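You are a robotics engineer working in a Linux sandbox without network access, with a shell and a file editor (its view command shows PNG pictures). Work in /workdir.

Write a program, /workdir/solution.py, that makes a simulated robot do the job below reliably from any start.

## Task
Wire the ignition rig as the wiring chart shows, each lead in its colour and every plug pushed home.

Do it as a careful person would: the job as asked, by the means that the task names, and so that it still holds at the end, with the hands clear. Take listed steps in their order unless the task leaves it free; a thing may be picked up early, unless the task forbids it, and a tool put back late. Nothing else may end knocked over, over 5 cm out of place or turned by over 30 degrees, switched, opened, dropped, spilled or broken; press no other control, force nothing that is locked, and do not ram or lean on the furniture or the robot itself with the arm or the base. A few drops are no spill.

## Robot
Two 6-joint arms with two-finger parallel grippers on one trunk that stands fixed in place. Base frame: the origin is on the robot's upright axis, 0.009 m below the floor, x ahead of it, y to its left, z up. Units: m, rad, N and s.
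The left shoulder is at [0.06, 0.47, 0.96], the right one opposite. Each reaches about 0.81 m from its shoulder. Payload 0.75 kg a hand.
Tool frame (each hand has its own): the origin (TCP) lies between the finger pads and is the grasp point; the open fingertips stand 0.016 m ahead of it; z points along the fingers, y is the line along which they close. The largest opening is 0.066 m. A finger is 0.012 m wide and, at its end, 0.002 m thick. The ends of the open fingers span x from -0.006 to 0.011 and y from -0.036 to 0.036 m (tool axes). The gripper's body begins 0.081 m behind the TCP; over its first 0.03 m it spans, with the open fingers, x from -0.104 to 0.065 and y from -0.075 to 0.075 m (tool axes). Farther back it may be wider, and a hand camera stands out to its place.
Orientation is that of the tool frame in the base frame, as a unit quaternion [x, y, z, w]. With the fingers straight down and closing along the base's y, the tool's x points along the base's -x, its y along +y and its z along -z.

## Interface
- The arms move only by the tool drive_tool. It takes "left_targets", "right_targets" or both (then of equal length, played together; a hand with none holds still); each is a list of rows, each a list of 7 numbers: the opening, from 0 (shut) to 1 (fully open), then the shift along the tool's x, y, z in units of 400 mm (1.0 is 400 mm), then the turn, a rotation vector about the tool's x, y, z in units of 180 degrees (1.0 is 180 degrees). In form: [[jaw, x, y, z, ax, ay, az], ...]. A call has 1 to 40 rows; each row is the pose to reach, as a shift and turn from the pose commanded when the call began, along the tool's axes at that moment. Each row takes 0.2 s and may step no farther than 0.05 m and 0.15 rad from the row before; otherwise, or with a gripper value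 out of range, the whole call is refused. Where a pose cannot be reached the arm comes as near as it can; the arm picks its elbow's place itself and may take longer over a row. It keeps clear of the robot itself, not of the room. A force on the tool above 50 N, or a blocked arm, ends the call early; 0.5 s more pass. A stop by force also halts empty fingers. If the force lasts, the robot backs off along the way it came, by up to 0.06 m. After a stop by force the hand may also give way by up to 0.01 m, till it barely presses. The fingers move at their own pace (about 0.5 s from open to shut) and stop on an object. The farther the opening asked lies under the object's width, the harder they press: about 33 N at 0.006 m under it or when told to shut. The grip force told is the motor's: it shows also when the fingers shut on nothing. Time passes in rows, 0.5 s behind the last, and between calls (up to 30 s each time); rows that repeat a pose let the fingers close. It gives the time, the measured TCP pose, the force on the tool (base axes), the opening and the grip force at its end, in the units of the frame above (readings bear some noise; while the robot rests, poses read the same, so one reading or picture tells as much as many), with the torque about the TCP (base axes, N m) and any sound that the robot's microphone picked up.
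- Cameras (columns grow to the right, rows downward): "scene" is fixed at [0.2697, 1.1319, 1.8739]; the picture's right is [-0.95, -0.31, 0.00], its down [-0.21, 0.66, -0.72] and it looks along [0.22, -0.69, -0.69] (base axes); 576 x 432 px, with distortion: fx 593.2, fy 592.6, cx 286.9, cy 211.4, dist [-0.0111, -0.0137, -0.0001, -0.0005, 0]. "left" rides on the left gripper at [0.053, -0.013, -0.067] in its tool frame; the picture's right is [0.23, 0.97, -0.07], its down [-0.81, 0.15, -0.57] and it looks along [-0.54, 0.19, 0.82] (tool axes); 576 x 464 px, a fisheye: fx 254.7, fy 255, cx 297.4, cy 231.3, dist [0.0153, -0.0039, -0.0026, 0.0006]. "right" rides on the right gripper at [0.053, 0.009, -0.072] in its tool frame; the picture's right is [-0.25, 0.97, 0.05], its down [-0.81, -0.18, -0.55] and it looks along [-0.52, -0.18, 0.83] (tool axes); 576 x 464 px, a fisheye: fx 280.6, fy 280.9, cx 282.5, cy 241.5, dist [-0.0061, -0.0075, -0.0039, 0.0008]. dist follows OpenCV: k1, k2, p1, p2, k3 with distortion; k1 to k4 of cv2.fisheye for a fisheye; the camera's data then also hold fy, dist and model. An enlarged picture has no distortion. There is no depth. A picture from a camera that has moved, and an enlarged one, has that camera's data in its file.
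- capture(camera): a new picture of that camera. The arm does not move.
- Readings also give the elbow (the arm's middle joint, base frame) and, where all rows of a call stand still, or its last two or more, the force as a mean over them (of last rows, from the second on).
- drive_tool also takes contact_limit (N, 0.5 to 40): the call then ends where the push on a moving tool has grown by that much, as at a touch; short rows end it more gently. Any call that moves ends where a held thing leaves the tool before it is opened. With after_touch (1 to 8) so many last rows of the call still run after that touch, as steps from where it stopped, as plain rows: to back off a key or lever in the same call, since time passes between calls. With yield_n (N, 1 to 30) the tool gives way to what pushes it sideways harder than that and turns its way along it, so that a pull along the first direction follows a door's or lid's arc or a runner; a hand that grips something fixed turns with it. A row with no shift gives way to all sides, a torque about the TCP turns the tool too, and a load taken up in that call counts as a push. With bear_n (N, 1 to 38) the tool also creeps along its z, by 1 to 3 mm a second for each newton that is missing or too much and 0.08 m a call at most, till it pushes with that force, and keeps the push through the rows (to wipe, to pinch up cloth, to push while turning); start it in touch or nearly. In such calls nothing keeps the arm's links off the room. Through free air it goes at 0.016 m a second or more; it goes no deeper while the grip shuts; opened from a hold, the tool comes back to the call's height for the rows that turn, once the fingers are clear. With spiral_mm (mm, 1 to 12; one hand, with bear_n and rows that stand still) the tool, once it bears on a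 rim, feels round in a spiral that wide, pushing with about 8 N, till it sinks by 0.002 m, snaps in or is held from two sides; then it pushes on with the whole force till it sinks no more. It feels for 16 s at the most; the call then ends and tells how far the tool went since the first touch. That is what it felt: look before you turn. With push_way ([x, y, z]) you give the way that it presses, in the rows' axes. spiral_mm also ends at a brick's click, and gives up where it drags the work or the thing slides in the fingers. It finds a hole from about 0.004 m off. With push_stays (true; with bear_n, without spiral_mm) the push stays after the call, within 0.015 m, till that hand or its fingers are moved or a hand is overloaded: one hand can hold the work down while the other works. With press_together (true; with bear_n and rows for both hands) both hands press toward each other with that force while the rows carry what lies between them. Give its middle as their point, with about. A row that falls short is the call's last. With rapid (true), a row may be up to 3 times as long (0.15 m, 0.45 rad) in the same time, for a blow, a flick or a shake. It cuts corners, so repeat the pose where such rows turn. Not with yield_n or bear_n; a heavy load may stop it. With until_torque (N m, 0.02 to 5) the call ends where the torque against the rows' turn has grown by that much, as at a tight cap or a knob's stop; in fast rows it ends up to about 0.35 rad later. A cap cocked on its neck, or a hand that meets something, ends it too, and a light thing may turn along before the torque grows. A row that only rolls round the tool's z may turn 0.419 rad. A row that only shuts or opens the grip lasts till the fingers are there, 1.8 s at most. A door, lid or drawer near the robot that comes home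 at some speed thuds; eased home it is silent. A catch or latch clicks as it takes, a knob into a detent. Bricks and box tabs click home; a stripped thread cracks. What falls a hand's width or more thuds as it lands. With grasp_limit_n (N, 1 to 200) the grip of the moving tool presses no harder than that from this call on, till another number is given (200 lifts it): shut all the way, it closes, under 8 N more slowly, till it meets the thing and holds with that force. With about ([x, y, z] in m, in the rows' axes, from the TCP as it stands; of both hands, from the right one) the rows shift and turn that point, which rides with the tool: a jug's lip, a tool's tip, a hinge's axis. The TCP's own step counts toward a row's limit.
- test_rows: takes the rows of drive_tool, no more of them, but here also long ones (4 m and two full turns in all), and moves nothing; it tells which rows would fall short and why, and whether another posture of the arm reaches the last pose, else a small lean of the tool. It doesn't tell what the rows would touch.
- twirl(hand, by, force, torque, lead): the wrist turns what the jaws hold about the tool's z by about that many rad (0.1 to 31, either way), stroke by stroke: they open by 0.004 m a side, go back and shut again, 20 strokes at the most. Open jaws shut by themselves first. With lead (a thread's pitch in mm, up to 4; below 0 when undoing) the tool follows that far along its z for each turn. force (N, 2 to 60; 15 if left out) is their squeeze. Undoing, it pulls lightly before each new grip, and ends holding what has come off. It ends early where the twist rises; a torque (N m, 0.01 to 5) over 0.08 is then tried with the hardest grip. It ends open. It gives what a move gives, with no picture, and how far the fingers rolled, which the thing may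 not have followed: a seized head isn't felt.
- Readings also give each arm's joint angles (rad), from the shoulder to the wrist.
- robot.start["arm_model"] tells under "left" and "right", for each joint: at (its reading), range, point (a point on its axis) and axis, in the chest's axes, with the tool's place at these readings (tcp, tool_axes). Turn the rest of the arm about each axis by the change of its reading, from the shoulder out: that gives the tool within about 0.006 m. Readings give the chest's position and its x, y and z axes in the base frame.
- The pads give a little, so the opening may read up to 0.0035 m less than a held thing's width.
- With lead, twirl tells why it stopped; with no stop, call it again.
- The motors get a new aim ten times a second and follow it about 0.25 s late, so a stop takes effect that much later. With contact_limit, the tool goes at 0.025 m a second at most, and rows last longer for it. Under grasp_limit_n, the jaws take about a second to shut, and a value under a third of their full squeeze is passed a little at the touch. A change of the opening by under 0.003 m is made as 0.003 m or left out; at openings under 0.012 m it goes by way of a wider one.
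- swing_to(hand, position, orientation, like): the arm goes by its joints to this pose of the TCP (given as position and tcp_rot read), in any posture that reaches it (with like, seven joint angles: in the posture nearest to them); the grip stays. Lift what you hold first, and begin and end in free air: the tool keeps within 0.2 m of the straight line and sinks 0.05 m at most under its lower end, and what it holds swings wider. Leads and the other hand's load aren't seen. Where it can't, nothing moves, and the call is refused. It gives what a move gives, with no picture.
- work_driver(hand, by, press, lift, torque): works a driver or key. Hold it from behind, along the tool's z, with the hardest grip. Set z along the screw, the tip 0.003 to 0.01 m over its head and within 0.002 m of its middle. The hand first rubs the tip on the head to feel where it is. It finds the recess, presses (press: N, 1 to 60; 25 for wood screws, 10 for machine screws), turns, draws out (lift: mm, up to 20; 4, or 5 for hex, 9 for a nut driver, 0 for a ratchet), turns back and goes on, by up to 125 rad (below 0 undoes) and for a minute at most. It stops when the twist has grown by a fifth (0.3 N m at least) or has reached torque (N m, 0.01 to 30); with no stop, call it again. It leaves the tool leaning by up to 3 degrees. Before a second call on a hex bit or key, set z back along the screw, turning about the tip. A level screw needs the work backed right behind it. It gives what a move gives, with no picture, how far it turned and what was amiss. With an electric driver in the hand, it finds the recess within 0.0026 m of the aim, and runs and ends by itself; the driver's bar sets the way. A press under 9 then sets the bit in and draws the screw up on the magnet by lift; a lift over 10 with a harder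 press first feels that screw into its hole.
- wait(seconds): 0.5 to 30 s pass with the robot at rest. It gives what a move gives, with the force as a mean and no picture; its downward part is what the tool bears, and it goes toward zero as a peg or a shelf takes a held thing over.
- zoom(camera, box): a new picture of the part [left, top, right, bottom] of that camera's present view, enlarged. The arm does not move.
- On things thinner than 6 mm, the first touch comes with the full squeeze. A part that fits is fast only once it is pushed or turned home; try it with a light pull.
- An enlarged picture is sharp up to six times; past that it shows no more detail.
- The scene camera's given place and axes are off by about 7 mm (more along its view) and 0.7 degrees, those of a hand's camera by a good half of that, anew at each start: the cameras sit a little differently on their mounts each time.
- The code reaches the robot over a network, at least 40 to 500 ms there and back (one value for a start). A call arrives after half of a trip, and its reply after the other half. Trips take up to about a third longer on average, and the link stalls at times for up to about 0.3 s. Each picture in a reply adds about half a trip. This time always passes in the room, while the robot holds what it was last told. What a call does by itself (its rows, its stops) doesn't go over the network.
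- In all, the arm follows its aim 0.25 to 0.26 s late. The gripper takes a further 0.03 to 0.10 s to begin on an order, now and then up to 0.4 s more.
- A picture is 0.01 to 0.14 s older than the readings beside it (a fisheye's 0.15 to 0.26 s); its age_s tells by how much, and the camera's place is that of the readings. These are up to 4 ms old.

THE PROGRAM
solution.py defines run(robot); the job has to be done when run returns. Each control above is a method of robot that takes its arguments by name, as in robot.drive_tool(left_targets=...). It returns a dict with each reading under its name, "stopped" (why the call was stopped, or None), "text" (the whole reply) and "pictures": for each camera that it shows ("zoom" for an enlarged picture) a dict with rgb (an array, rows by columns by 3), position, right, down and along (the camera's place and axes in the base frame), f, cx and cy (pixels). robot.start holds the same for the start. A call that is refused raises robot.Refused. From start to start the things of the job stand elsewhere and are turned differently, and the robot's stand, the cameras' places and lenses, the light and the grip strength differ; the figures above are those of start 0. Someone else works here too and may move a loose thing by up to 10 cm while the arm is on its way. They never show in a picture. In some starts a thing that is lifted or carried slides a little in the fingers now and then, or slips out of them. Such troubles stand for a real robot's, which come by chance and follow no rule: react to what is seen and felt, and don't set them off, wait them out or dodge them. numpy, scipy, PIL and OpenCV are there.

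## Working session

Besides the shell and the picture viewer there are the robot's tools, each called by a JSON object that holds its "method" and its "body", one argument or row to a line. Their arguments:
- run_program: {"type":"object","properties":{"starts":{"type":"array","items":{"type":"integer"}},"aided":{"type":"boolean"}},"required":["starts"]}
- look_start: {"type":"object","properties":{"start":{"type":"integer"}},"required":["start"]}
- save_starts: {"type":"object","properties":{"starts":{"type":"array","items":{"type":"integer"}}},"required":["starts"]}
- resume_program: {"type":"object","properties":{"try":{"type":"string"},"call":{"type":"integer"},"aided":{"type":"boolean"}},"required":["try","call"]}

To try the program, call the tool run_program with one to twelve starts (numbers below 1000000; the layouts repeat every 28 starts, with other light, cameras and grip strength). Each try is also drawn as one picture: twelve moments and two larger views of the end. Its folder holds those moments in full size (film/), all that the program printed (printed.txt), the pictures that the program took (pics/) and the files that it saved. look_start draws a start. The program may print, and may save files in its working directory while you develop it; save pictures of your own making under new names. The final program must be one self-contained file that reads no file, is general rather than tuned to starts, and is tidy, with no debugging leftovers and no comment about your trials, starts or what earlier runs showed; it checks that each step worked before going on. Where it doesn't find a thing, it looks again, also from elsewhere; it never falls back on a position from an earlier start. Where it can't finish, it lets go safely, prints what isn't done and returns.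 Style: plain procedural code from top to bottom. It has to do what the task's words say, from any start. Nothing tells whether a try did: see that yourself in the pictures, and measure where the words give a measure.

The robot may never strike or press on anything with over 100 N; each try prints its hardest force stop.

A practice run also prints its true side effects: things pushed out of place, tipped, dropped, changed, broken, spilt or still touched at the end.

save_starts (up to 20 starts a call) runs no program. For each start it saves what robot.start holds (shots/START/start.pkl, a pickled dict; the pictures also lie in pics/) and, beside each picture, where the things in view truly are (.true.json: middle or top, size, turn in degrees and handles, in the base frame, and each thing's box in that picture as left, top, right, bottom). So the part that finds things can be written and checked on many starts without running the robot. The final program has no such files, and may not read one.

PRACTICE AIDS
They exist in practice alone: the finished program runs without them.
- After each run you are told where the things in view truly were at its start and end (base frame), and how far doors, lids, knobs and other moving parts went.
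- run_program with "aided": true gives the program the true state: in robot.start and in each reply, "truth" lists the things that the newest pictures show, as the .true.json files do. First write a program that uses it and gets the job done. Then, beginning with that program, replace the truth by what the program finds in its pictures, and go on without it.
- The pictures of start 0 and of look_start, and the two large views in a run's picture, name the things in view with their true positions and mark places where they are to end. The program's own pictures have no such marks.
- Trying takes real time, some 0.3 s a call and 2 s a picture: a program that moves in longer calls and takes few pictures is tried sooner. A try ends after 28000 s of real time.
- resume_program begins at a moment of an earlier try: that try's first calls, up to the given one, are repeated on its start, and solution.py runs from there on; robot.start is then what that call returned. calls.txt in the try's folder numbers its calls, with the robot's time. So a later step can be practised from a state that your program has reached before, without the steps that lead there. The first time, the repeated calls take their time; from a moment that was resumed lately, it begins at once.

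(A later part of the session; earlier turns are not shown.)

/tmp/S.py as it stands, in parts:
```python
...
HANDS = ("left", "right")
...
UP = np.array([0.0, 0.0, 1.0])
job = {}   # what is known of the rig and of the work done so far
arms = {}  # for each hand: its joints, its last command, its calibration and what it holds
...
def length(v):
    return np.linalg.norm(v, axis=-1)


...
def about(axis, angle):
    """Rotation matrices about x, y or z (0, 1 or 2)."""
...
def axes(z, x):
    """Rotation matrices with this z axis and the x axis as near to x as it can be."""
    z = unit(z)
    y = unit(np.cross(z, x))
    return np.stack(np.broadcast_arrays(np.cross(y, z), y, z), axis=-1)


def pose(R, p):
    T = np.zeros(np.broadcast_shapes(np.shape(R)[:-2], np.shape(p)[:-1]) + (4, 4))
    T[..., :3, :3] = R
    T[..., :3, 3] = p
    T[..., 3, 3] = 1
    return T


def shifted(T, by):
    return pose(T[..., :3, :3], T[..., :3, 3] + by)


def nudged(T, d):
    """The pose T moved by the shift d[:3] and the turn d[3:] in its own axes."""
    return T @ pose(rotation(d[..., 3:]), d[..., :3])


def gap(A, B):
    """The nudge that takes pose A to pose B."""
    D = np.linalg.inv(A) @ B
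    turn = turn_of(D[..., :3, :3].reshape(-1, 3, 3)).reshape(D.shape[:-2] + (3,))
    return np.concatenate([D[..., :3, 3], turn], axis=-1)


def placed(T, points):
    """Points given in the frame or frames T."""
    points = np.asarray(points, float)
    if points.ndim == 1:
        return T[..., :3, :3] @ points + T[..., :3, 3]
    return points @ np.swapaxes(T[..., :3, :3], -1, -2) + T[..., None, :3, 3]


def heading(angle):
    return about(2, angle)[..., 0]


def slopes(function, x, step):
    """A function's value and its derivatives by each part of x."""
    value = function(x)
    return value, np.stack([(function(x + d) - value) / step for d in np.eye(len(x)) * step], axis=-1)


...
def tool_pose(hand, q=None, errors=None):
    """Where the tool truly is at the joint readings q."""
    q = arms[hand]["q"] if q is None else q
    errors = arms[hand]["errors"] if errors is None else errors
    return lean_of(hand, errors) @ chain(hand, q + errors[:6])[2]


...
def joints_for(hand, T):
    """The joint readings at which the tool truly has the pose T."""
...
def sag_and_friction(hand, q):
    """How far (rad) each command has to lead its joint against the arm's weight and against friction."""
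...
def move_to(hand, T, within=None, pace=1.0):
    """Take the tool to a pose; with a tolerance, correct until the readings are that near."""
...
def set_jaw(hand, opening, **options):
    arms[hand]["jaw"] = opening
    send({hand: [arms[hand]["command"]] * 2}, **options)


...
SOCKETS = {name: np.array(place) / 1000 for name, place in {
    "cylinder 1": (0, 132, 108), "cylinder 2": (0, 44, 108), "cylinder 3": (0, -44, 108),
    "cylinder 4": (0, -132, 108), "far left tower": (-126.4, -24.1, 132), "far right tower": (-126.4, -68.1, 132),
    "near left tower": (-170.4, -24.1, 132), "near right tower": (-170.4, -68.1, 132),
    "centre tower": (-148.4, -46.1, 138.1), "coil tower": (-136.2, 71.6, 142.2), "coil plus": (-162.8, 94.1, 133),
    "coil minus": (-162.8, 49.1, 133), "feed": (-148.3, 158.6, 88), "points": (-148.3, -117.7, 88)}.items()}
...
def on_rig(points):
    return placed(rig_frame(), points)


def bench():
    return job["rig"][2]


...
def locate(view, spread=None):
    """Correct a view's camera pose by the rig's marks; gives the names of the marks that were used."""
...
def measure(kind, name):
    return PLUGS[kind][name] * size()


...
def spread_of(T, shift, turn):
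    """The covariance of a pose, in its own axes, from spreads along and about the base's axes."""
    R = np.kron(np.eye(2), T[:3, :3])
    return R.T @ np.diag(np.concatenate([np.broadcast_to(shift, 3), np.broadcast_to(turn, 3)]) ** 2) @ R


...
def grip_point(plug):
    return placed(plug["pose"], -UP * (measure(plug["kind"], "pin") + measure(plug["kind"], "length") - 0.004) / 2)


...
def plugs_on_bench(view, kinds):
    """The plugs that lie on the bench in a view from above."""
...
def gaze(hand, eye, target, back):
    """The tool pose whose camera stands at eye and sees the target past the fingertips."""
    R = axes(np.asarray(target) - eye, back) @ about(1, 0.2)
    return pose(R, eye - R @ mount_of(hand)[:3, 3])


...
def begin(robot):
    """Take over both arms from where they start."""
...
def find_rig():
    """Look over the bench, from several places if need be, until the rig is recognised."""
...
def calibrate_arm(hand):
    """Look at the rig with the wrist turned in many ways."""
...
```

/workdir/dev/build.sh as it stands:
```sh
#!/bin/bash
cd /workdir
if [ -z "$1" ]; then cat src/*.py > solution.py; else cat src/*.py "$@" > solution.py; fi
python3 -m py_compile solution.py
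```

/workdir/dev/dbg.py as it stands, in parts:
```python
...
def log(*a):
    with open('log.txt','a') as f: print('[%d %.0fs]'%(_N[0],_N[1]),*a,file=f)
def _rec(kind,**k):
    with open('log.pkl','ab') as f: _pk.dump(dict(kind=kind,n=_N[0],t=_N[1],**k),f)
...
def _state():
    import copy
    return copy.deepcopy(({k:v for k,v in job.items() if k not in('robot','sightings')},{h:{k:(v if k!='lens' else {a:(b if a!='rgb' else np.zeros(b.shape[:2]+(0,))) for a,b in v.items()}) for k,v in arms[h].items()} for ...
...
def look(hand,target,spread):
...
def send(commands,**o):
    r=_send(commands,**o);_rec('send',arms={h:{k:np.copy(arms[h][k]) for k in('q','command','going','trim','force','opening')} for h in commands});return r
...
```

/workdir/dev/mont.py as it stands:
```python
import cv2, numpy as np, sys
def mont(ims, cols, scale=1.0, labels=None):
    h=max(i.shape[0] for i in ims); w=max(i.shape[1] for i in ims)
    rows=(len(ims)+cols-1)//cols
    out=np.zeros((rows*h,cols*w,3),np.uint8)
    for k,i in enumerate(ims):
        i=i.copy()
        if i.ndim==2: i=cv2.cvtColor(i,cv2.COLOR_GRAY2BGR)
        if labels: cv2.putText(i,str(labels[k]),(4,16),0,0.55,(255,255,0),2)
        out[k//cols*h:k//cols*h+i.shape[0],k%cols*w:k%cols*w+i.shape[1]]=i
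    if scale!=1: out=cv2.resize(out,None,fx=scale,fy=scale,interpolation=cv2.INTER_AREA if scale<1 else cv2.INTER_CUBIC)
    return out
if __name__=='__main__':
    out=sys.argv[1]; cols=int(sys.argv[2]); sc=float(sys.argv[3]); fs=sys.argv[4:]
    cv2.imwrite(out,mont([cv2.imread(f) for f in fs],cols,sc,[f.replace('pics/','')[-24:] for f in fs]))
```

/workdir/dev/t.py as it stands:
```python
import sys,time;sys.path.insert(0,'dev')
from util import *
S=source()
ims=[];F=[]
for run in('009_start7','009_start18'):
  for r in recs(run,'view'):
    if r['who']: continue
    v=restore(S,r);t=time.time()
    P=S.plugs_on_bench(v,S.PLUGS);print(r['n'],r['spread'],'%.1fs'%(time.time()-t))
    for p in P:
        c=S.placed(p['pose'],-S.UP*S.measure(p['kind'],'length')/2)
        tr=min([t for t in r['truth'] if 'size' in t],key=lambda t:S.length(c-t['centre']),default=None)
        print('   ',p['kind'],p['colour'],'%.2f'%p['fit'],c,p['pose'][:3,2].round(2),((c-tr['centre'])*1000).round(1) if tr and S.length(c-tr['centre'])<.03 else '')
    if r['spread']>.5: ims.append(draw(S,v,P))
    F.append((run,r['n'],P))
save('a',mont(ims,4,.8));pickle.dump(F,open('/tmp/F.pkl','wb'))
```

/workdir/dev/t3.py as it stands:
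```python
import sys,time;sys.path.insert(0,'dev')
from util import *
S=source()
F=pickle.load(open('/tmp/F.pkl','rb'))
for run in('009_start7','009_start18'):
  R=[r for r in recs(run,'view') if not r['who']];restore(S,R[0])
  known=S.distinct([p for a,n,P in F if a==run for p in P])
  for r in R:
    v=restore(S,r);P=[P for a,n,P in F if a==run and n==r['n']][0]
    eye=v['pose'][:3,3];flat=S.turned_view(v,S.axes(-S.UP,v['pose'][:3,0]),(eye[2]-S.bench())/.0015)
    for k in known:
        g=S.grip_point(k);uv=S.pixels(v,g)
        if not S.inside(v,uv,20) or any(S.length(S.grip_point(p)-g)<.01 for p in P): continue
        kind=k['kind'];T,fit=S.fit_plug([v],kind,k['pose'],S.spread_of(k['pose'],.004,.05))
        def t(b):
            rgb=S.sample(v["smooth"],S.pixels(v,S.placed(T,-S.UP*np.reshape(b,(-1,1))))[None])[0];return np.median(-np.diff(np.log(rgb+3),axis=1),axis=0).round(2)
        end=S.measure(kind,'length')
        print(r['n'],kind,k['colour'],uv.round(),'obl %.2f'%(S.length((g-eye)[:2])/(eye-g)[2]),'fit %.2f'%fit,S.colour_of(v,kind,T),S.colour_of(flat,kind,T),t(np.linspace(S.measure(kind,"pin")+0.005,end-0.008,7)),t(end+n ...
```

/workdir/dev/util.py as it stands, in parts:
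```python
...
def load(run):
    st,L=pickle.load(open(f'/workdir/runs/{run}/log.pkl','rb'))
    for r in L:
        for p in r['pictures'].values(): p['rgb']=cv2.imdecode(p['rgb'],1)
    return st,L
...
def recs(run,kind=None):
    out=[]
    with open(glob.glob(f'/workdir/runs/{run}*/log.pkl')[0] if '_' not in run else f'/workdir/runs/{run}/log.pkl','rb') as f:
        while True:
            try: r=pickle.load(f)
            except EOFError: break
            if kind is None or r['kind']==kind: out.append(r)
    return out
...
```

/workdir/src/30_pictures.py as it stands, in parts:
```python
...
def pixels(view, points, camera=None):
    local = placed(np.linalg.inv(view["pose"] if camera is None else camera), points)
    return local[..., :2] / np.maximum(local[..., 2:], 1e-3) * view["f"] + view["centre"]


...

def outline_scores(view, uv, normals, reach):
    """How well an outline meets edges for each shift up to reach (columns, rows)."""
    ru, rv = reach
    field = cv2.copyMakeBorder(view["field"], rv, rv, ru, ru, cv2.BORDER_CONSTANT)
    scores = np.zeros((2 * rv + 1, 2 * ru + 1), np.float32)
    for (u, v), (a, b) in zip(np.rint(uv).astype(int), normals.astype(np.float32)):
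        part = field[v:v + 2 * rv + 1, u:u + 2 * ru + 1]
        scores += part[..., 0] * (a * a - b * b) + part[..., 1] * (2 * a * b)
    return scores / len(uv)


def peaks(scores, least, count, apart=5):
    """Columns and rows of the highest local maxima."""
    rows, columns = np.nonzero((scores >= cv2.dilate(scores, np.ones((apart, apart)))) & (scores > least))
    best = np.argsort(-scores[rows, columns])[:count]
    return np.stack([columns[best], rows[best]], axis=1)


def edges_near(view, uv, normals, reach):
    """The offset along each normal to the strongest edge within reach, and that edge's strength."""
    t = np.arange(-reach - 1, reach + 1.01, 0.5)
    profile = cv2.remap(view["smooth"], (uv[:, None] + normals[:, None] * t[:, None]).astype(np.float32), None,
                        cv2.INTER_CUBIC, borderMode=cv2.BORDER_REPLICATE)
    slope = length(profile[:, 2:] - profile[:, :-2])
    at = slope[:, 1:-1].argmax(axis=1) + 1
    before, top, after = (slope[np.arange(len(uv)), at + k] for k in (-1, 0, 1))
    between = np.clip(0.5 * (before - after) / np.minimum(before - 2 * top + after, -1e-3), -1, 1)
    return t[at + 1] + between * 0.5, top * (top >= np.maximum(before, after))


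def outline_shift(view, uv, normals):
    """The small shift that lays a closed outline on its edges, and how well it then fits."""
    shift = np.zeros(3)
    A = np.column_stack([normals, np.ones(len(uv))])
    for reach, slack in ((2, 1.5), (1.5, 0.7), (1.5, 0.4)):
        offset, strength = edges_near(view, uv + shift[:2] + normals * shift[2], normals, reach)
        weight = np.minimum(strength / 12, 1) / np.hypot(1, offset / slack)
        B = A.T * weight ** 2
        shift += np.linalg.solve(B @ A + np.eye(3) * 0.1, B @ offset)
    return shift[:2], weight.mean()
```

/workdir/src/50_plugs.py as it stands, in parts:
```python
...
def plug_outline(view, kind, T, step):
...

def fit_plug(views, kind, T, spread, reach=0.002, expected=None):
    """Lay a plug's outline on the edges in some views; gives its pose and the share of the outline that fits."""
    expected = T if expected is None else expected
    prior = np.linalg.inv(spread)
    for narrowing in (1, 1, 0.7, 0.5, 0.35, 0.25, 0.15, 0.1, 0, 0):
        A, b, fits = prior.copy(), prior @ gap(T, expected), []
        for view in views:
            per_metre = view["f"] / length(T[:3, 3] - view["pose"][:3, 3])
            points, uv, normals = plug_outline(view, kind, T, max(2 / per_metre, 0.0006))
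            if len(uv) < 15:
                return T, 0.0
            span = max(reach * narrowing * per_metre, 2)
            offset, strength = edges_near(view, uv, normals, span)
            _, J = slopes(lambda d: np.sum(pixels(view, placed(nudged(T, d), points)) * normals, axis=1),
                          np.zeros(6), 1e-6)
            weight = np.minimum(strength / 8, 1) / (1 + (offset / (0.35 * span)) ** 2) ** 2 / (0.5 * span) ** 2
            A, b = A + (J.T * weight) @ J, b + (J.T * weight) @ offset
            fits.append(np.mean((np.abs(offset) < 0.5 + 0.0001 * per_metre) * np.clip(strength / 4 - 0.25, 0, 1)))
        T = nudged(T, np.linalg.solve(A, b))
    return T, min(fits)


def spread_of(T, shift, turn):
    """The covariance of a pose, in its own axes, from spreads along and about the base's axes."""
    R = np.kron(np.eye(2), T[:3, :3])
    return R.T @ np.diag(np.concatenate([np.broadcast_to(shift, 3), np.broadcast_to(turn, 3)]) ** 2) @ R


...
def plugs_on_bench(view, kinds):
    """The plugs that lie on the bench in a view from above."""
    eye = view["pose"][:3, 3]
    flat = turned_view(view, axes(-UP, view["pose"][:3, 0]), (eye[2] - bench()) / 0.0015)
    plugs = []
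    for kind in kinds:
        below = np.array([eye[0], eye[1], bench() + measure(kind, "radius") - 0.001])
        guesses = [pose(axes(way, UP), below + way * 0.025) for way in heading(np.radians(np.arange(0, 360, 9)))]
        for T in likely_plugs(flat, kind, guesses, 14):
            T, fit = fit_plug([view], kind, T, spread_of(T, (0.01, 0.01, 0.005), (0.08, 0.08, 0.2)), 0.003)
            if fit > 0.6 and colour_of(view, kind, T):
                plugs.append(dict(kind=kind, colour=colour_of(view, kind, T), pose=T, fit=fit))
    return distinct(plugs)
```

View /workdir/v/a.png

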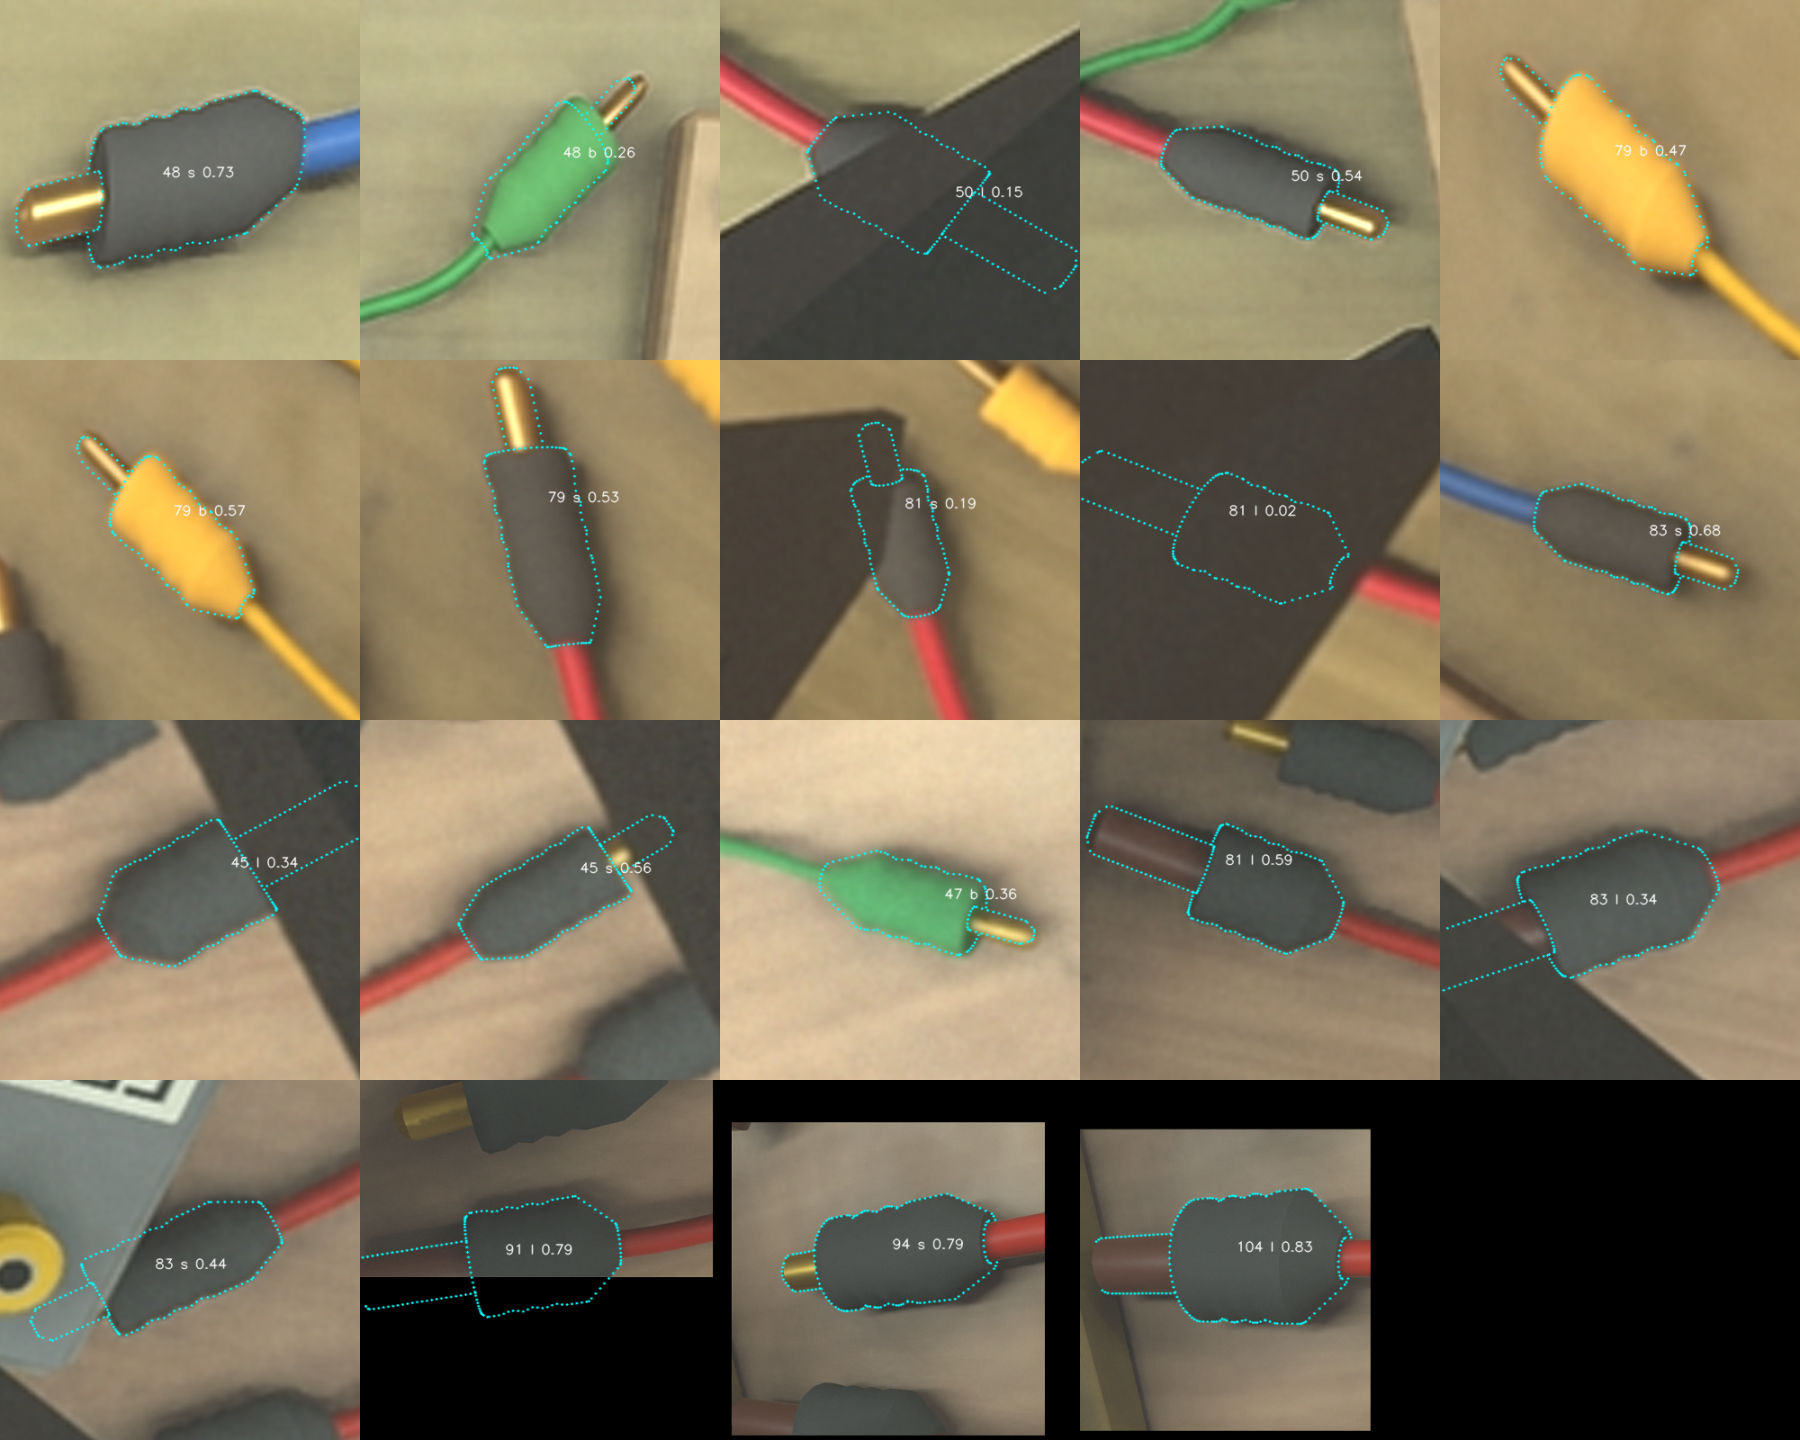

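```bash
cd /workdir && python3 - <<'EOF'
p='src/30_pictures.py';s=open(p).read()
a=s.index('def outline_scores');b=s.index('def peaks')
s=s[:a]+'''def outline_scores(view, uv, normals, reach):
    """How well an outline meets edges for each shift up to reach (columns, rows)."""
    ru, rv = reach
    field = cv2.split(cv2.copyMakeBorder(view["field"], rv, rv, ru, ru, cv2.BORDER_CONSTANT))
    scores = np.zeros((2 * rv + 1, 2 * ru + 1), np.float32)
    for (u, v), (a, b) in zip(np.rint(uv).astype(int), normals):
        for part, share in zip(field, (a * a - b * b, 2 * a * b)):
            cv2.scaleAdd(part[v:v + 2 * rv + 1, u:u + 2 * ru + 1], share, scores, scores)
    return scores / len(uv)


'''+s[b:]
a=s.index('def edges_near');b=s.index('def outline_shift')
s=s[:a]+'''def edges_near(view, uv, normals, reach):
    """The offset along each normal to the clearest edge within reach, and that edge's strength."""
    t = np.arange(-np.ceil(2 * reach) - 2, np.ceil(2 * reach) + 3) / 2
    colours = cv2.remap(view["smooth"], (uv[:, None] + normals[:, None] * t[:, None]).astype(np.float32), None,
                        cv2.INTER_CUBIC, borderMode=cv2.BORDER_REPLICATE)
    change = colours[:, 2:] - colours[:, :-2]
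    slope = length(2 * change - change.mean(axis=2, keepdims=True))
    middle = slope[:, 1:-1] * (slope[:, 1:-1] >= np.maximum(slope[:, :-2], slope[:, 2:]))
    at = (middle / (middle + 15) * (1 - 0.4 * (t[2:-2] / reach) ** 2)).argmax(axis=1) + 1
    before, top, after = (slope[np.arange(len(uv)), at + k] for k in (-1, 0, 1))
    between = np.clip(0.5 * (before - after) / np.minimum(before - 2 * top + after, -1e-3), -1, 1)
    return t[at + 1] + between * 0.5, top * (top >= np.maximum(before, after))


'''+s[b:]
open(p,'w').write(s)
p='src/50_plugs.py';s=open(p).read()
a=s.index('def fit_plug');b=s.index('def spread_of')
s=s[:a]+'''def fit_plug(views, kind, T, spread, reach=0.003, expected=None):
    """Lay a plug's outline on the edges in some views; gives its pose and the share of the outline that fits."""
    expected = T if expected is None else expected
    prior = np.linalg.inv(spread)
    for round_, narrowing in enumerate((1, 1, 0.8, 0.6, 0.45, 0.3, 0.2, 0.1, 0, 0)):
        A, b, fits = prior, prior @ gap(T, expected), []
        for view in views:
            per_metre = view["f"] / length(T[:3, 3] - view["pose"][:3, 3])
            points, uv, normals = plug_outline(view, kind, T, np.clip(2 / per_metre, 0.0006, 0.0012))
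            if len(uv) < 15:
                return T, 0.0
            span = max(reach * narrowing * per_metre, 2)
            offset, strength = edges_near(view, uv, normals, span)
            weight = np.minimum(strength / 8, 1) / (1 + (offset / (0.5 * span)) ** 2) ** 2 / (0.5 * span) ** 2
            if round_ == 0:
                scores = cv2.GaussianBlur(outline_scores(view, uv, normals, [int(span)] * 2), (0, 0), span / 8)
                offset, weight = normals @ (np.array(cv2.minMaxLoc(scores)[3]) - int(span)), 1 / span
            _, J = slopes(lambda d: np.sum(pixels(view, placed(nudged(T, d), points)) * normals, axis=1),
                          np.zeros(6), 1e-6)
            A, b = A + (J.T * weight) @ J, b + (J.T * weight) @ offset
            fits.append(np.mean((np.abs(offset) < 0.6 + 0.0001 * per_metre) * np.clip(strength / 4 - 0.5, 0, 1)))
        T = nudged(T, np.linalg.solve(A, b))
    return T, min(fits)


'''+s[b:]
s=s.replace("(0.08, 0.08, 0.2)), 0.003)","(0.08, 0.08, 0.2)), 0.004)").replace("fit > 0.6","fit > 0.55")
open(p,'w').write(s)
EOF
python3 dev/t.py > /tmp/o.txt; grep -c '^ ' /tmp/o.txt; grep '^ ' /tmp/o.txt | awk '{print $3}' | sort | tr '\n' ' '; grep -v '^ ' /tmp/o.txt | tr '\n' ' '; python3 dev/t3.py | grep -v None
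```

```text
74
0.55 0.57 0.64 0.64 0.65 0.65 0.69 0.74 0.75 0.76 0.77 0.77 0.79 0.79 0.81 0.81 0.81 0.83 0.83 0.83 0.84 0.84 0.85 0.86 0.86 0.86 0.86 0.87 0.87 0.88 0.88 0.89 0.89 0.90 0.91 0.91 0.92 0.93 0.93 0.93 0.94 0.94 0.94 0.95 0.95 0.95 0.96 0.96 0.96 0.96 0.96 0.97 0.97 0.97 0.97 0.97 0.98 0.98 0.98 0.98 0.98 0.98 0.98 0.99 0.99 0.99 0.99 0.99 0.99 1.00 1.00 1.00 1.00 1.00 46 0.7 2.0s 48 0.7 1.8s 50 0.7 1.6s 56 0.28 0.5s 58 0.28 0.5s 63 0.28 0.4s 69 0.28 0.5s 72 0.28 0.4s 74 0.28 0.5s 79 0.7 2.4s 81 0.7 1.4s 83 0.7 1.4s 86 0.28 0.4s 88 0.28 0.6s 94 0.28 0.4s 99 0.28 0.3s 102 0.28 0.4s 105 0.28 0.4s 43 0.7 1.8s 45 0.7 1.8s 47 0.7 1.6s 51 0.28 0.5s 55 0.28 0.5s 59 0.28 0.6s 66 0.28 0.4s 71 0.28 0.4s 74 0.28 0.4s 79 0.7 2.2s 81 0.7 1.9s 83 0.7 1.6s 86 0.28 0.5s 91 0.28 0.5s 94 0.28 0.5s 101 0.28 0.6s 104 0.28 0.5s 79 bullet yellow [194.  80.] obl 0.34 fit 0.88 yellow yellow [0.26 0.82] [0.25 0.96]
81 short red [165. 424.] obl 0.61 fit 0.36 red red [0.08 0.12] [0.96 0.03]
83 short blue [220. 311.] obl 0.26 fit 0.75 blue blue [0.08 0.12] [-0.23 -0.28]
45 long red [432. 494.] obl 0.87 fit 0.41 red red [-0.03  0.05] [0.69 0.14]
83 long red [515. 522.] obl 0.85 fit 0.53 red red [-0.05  0.04] [0.72 0.12]
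91 long red [299. 551.] obl 0.93 fit 0.81 red red [-0.05  0.05] [0.65 0.1 ]
```

```bash
cd /workdir && cat >> dev/dbg.py <<'EOF'
def mark(name): _rec('mark',name=name,state=_state(),truth=_N[2]);log('MARK',name)
def resume_from(robot,run,name):
    with open('/workdir/runs/%s/log.pkl'%run,'rb') as f:
        while True:
            r=_pk.load(f)
            if r['kind']=='mark' and (r['name']==name or r['n']==name): break
    j,a=r['state'];job.clear();job.update(j,robot=robot,sightings=[]);arms.clear();arms.update(a);_N[0]=r['n'];_N[1]=r['t']
EOF
cat > dev/e6.py <<'EOF'
def hold_pose(kind,phi,ahead=.004):
    d=np.array([np.sin(phi),0,np.cos(phi)])
    return pose(axes(d,[0,1,0]),UP*ahead+d*(measure(kind,'pin')+measure(kind,'length')-.004)/2)
def inhand(h,kind,H):
    v=look(h,placed(tool_pose(h)@H,-UP*.02),.42);T=tool_pose(h)@H
    T,f=fit_plug([v],kind,T,spread_of(T,.004,.1),.004);H2=np.linalg.inv(tool_pose(h))@T
    log('inhand %.2f'%f,H2[:3,3]*1000,H2[:3,2],'phi %.1f'%np.degrees(np.arctan2(H2[0,2],H2[2,2])),arms[h]['opening']);return H2
def tip_goal(H,p,az):
    Hn=pose(axes(H[:3,2],[0,0,1.]),H[:3,3])
    return pose(axes(-UP,heading(az)),p)@np.linalg.inv(Hn)
def probe(h,kind,H,name,az,off,depths,pics=()):
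    p=on_rig(SOCKETS[name])
    move_to(h,tip_goal(H,p+UP*.012,az),within=.0005)
    H=inhand(h,kind,H)
    v=look(h,p+UP*.005,.7);b=v['pose'];names=locate(v);corr=placed(v['pose']@np.linalg.inv(b),p)-p;log('corr',corr*1000,names)
    p0=p-corr;p=p0+about(2,az)@np.array(off)/1000
    move_to(h,tip_goal(H,p+UP*.002,az),within=.0003)
    for d in depths:
        q=joints_for(h,tip_goal(H,p-UP*d/1000,az));arms[h]['going']*=0
        r=send({h:[q+sag_and_friction(h,q)[0]+arms[h]['trim']]*2})
        T=tool_pose(h)@H
        log('off',off,'cmd',d,'tip',((T[:3,3]-p0)@about(2,az)*1000).round(1),'tilt',np.degrees(T[:3,2]@about(2,az))[:2].round(1),'F',arms[h]['force'],r[h+'_torque'],'dq',((arms[h]['command']-sag_and_friction(h,q)[0]-arms[h]['q'])*1000).round(0),arms[h]['opening'])
        if d in pics: inhand(h,kind,H)
        if abs(arms[h]['force'][2])>38: break
    move_to(h,tip_goal(H,p+UP*.02,az),pace=.1)
    return inhand(h,kind,H)
def run(robot):
    begin(robot);find_rig()
    for h in HANDS[::-1]: calibrate_arm(h)
    mark('cal');h='left'
    tg=np.array([.33,0,bench()]);move_to(h,gaze(h,np.array([.3,.05,1.1]),tg,[-1,0,0]))
    P=[p for p in plugs_on_bench(look(h,tg,.7),['short']) if p['colour']=='blue'];p=min(P,key=lambda p:p['pose'][1,3]);kind='short'
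    H=hold_pose(kind,np.radians(54))
    def goal(p):
        d=p['pose'][:3,2];return pose(axes(d,np.cross(d,UP)),p['pose'][:3,3])@np.linalg.inv(H)
    set_jaw(h,.04);G=goal(p);log(G)
    move_to(h,shifted(G,UP*.22));move_to(h,shifted(G,UP*.035),within=.001)
    v=look(h,grip_point(p),.4);p['pose'],f=fit_plug([v],kind,p['pose'],spread_of(p['pose'],.004,.1),.006);log(f)
    G=goal(p);move_to(h,shifted(G,UP*.004),within=.001,pace=.4);log(arms[h]['force']);set_jaw(h,0);H=inhand(h,kind,H)
    move_to(h,shifted(G,UP*.33));H=inhand(h,kind,H)
    az=job['rig'][3]-.3;name='coil tower'
    move_to(h,tip_goal(H,on_rig(SOCKETS[name])+UP*.15,az));mark('over')
    H=probe(h,kind,H,name,az,(0,0,0),list(range(0,40,2))+list(range(36,-20,-4)),(0,10,20,30,38,-8))
    for off in((0,2,0),(0,4,0),(3,0,0),(-3,0,0)):
        H=probe(h,kind,H,name,az,off,[2,4,6,9,12],(12,))
EOF
dev/build.sh dev/e6.py dev/dbg.py
```

```text
(no output)
```

{"method": "run_program", "body": {
  "starts": [18],
  "aided": true
}}

```text
start 18: the program crashed; ended at 118 s after 47 calls; force stops 1, the hardest at 51 N; side effects: none; picture: runs/010_start18/film.png
truly, at the start (base frame, m): red plug lead middle [0.541, 0.46, 0.749]; short black plug middle [0.516, 0.36, 0.753], turned 158.0 degrees; long black plug middle [0.555, 0.342, 0.756], turned 50.0 degrees; red plug lead middle [0.36, 0.4, 0.749]; short black plug middle [0.421, 0.31, 0.753], turned 80.0 degrees; long black plug middle [0.462, 0.345, 0.756], turned 171.0 degrees; red plug lead middle [0.457, -0.375, 0.749]; short black plug middle [0.454, -0.262, 0.753], turned 107.0 degrees; long black plug middle [0.518, -0.278, 0.756], turned 146.0 degrees; red plug lead middle [0.652, -0.311, 0.749]; short black plug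 middle [0.58, -0.23, 0.753], turned 90.0 degrees; long black plug middle [0.623, -0.199, 0.756], turned 168.0 degrees; blue coil lead middle [0.324, 0.037, 0.749]; short black plug middle [0.249, 0.154, 0.753], turned 50.0 degrees; short black plug middle [0.344, -0.105, 0.753], turned 169.0 degrees; yellow wire middle [0.229, 0.378, 0.748]
truly, at the end (base frame, m): red plug lead middle [0.541, 0.46, 0.749]; short black plug middle [0.516, 0.36, 0.753], turned 158.0 degrees; long black plug middle [0.555, 0.342, 0.756], turned 50.0 degrees; red plug lead middle [0.36, 0.4, 0.749]; short black plug middle [0.421, 0.31, 0.753], turned 80.0 degrees; long black plug middle [0.462, 0.345, 0.756], turned 171.0 degrees; red plug lead middle [0.457, -0.375, 0.749]; short black plug middle [0.454, -0.262, 0.753], turned 107.0 degrees; long black plug middle [0.518, -0.278, 0.756], turned 146.0 degrees; red plug lead middle [0.652, -0.311, 0.749]; short black plug middle [0.58, -0.23, 0.753], turned 90.0 degrees; long black plug middle [0.623, -0.199, 0.756], turned 168.0 degrees; blue coil lead middle [0.324, 0.037, 0.749]; short black plug middle [0.249, 0.154, 0.753], turned 50.0 degrees; short black plug middle [0.344, -0.105, 0.753], turned 169.0 degrees; yellow wire middle [0.229, 0.378, 0.748]
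Traceback (most recent call last):
  File "solution.py", line 923, in run
    try: _run(_Proxy(robot))
         ~~~~^^^^^^^^^^^^^^^
  File "solution.py", line 876, in run
    move_to(h,shifted(G,UP*.22));move_to(h,shifted(G,UP*.035),within=.001)
                                 ~~~~~~~^^^^^^^^^^^^^^^^^^^^^^^^^^^^^^^^^^
  File "solution.py", line 302, in move_to
    move({hand: q}, pace)
    ~~~~^^^^^^^^^^^^^^^^^
  File "solution.py", line 290, in move
    send({hand: led(hand, way_between(hand, starts[hand], goal, share)) for hand, goal in goals.items()})
    ~~~~^^^^^^^^^^^^^^^^^^^^^^^^^^^^^^^^^^^^^^^^^^^^^^^^^^^^^^^^^^^^^^^^^^^^^^^^^^^^^^^^^^^^^^^^^^^^^^^^^
  File "solution.py", line 920, in send
    r=_send(commands,**o);_rec('send',arms={h:{k:np.copy(arms[h][k]) for k in('q','command','going','trim','force','opening')} for h in commands});return r
  File "solution.py", line 262, in send
    raise Trouble("the arm was stopped: %s" % reply["stopped"])
<run_path>.Trouble: the arm was stopped: stopped in row 2 (left hand): the force on the tool passed its limit at 51 N (the readings are from after the stop); the commanded pose is now the measured one
```

```bash
cd /workdir && cut -c1-220 runs/010*/log.txt
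```

```text
[40 102s] MARK cal
[43 108s] [[ 0.0182 -0.9997  0.014   0.3389]
 [-0.7913 -0.0229 -0.611  -0.0972]
 [ 0.6111  0.     -0.7915  0.758 ]
 [ 0.      0.      0.      1.    ]]
[46 117s] TEXT ['stops so far: 1, the hardest at 51 N', 'stopped in row 2 (left hand): the force on the tool passed its limit at 51 N (the readings are from after the stop); the commanded pose is now the measured one']
[47 118s] TEXT ['stops so far: 1, the hardest at 51 N']
[47 118s] Traceback (most recent call last):
  File "solution.py", line 923, in run
    try: _run(_Proxy(robot))
         ~~~~^^^^^^^^^^^^^^^
  File "solution.py", line 876, in run
    move_to(h,shifted(G,UP*.22));move_to(h,shifted(G,UP*.035),within=.001)
                                 ~~~~~~~^^^^^^^^^^^^^^^^^^^^^^^^^^^^^^^^^^
  File "solution.py", line 302, in move_to
    move({hand: q}, pace)
    ~~~~^^^^^^^^^^^^^^^^^
  File "solution.py", line 290, in move
    send({hand: led(hand, way_between(hand, starts[hand], goal, share)) for hand, goal in goals.items()})
    ~~~~^^^^^^^^^^^^^^^^^^^^^^^^^^^^^^^^^^^^^^^^^^^^^^^^^^^^^^^^^^^^^^^^^^^^^^^^^^^^^^^^^^^^^^^^^^^^^^^^^
  File "solution.py", line 920, in send
    r=_send(commands,**o);_rec('send',arms={h:{k:np.copy(arms[h][k]) for k in('q','command','going','trim','force','opening')} for h in commands});return r
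  File "solution.py", line 262, in send
    raise Trouble("the arm was stopped: %s" % reply["stopped"])
<run_path>.Trouble: the arm was stopped: stopped in row 2 (left hand): the force on the tool passed its limit at 51 N (the readings are from after the stop); the commanded pose is now the measured one

[47 118s] END real 98 cpu 7
```

```bash
cd /workdir && tail -8 runs/010*/calls.txt | cut -c1-200; ls runs/010*/film; python3 - <<'EOF'
import sys;sys.path.insert(0,'dev')
from util import *
for r in recs('010','call')[-5:]:
    print(r['n'],{k:v for k,v in r['reply'].items() if k.startswith('left')})
EOF
python3 dev/mont.py v/a.png 2 1 $(ls runs/010*/film/* | tail -2)
```

```text
40 101.8 s zoom
41 105.4 s drive_tool
42 105.5 s zoom
43 107.6 s drive_tool
44 112.9 s drive_tool
45 115.3 s drive_tool
46 116.8 s drive_tool
47 117.6 s swing_to
00_0s.png
01_18s.png
02_25s.png
03_37s.png
04_48s.png
05_55s.png
06_71s.png
07_77s.png
08_89s.png
09_102s.png
10_108s.png
11_118s.png
43 {'left_position': [0.3536, 0.0489, 1.0188], 'left_tcp_rot': [0.004, 0.996, -0.075, -0.047], 'left_wrist_force': [-8.7, 11.4, -3.6], 'left_mean force': [-8.11, 10.81, -4.46], 'left_torque': [0.0, -0.1, 0.07], 'left_opening': 0.04, 'left_finger_force': 0.1, 'left_joint angles': [0.897, 0.525, 0.0, 0.958, 0.168, 1.6, 0.899], 'left_elbow': [0.186, 0.312, 1.1899], "left joints allow a turn about the tool's z of": [3.84, -2.094]}
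44 {'left_position': [0.3406, -0.1014, 0.9774], 'left_tcp_rot': [0.673, -0.664, 0.236, 0.223], 'left_wrist_force': [-7.5, 11.3, -1.5], 'left_torque': [-0.01, -0.17, -0.03], 'left_opening': 0.04, 'left_finger_force': 0.1, 'left_joint angles': [1.019, 0.646, 0.0, 1.019, 0.393, 0.92, 2.454], 'left_elbow': [0.18, 0.2761, 1.1641], "left joints allow a turn about the tool's z of": [5.411, -0.524]}
45 {'left_position': [0.3402, -0.0981, 0.8125], 'left_tcp_rot': [0.673, -0.663, 0.235, 0.227], 'left_wrist_force': [-3.9, 7.3, 30.5], 'left_torque': [6.09, 0.54, 0.77], 'left_opening': 0.04, 'left_finger_force': 0.0, 'left_joint angles': [1.014, 0.838, 0.0, 1.244, 0.635, 0.557, 2.14], 'left_elbow': [0.1989, 0.247, 1.1169], "left joints allow a turn about the tool's z of": [5.061, -0.873]}
46 {'left_position': [0.3393, -0.0977, 0.8126], 'left_tcp_rot': [0.674, -0.664, 0.232, 0.227], 'left_wrist_force': [-2.3, 4.3, -0.1], 'left_torque': [-0.1, 0.02, 0.09], 'left_opening': 0.04, 'left_finger_force': 0.1, 'left_joint angles': [1.012, 0.836, 0.0, 1.246, 0.637, 0.564, 2.138], 'left_elbow': [0.1989, 0.247, 1.1169], "left joints allow a turn about the tool's z of": [5.061, -0.873]}
47 {'left_position': [0.3393, -0.0979, 0.8128], 'left_tcp_rot': [0.673, -0.664, 0.232, 0.228], 'left_wrist_force': [-1.1, 1.0, -0.7], 'left_torque': [-0.04, -0.03, 0.08], 'left_opening': 0.04, 'left_finger_force': 0.0, 'left_joint angles': [1.012, 0.836, 0.0, 1.246, 0.639, 0.562, 2.136], 'left_elbow': [0.1989, 0.247, 1.1169]}
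```

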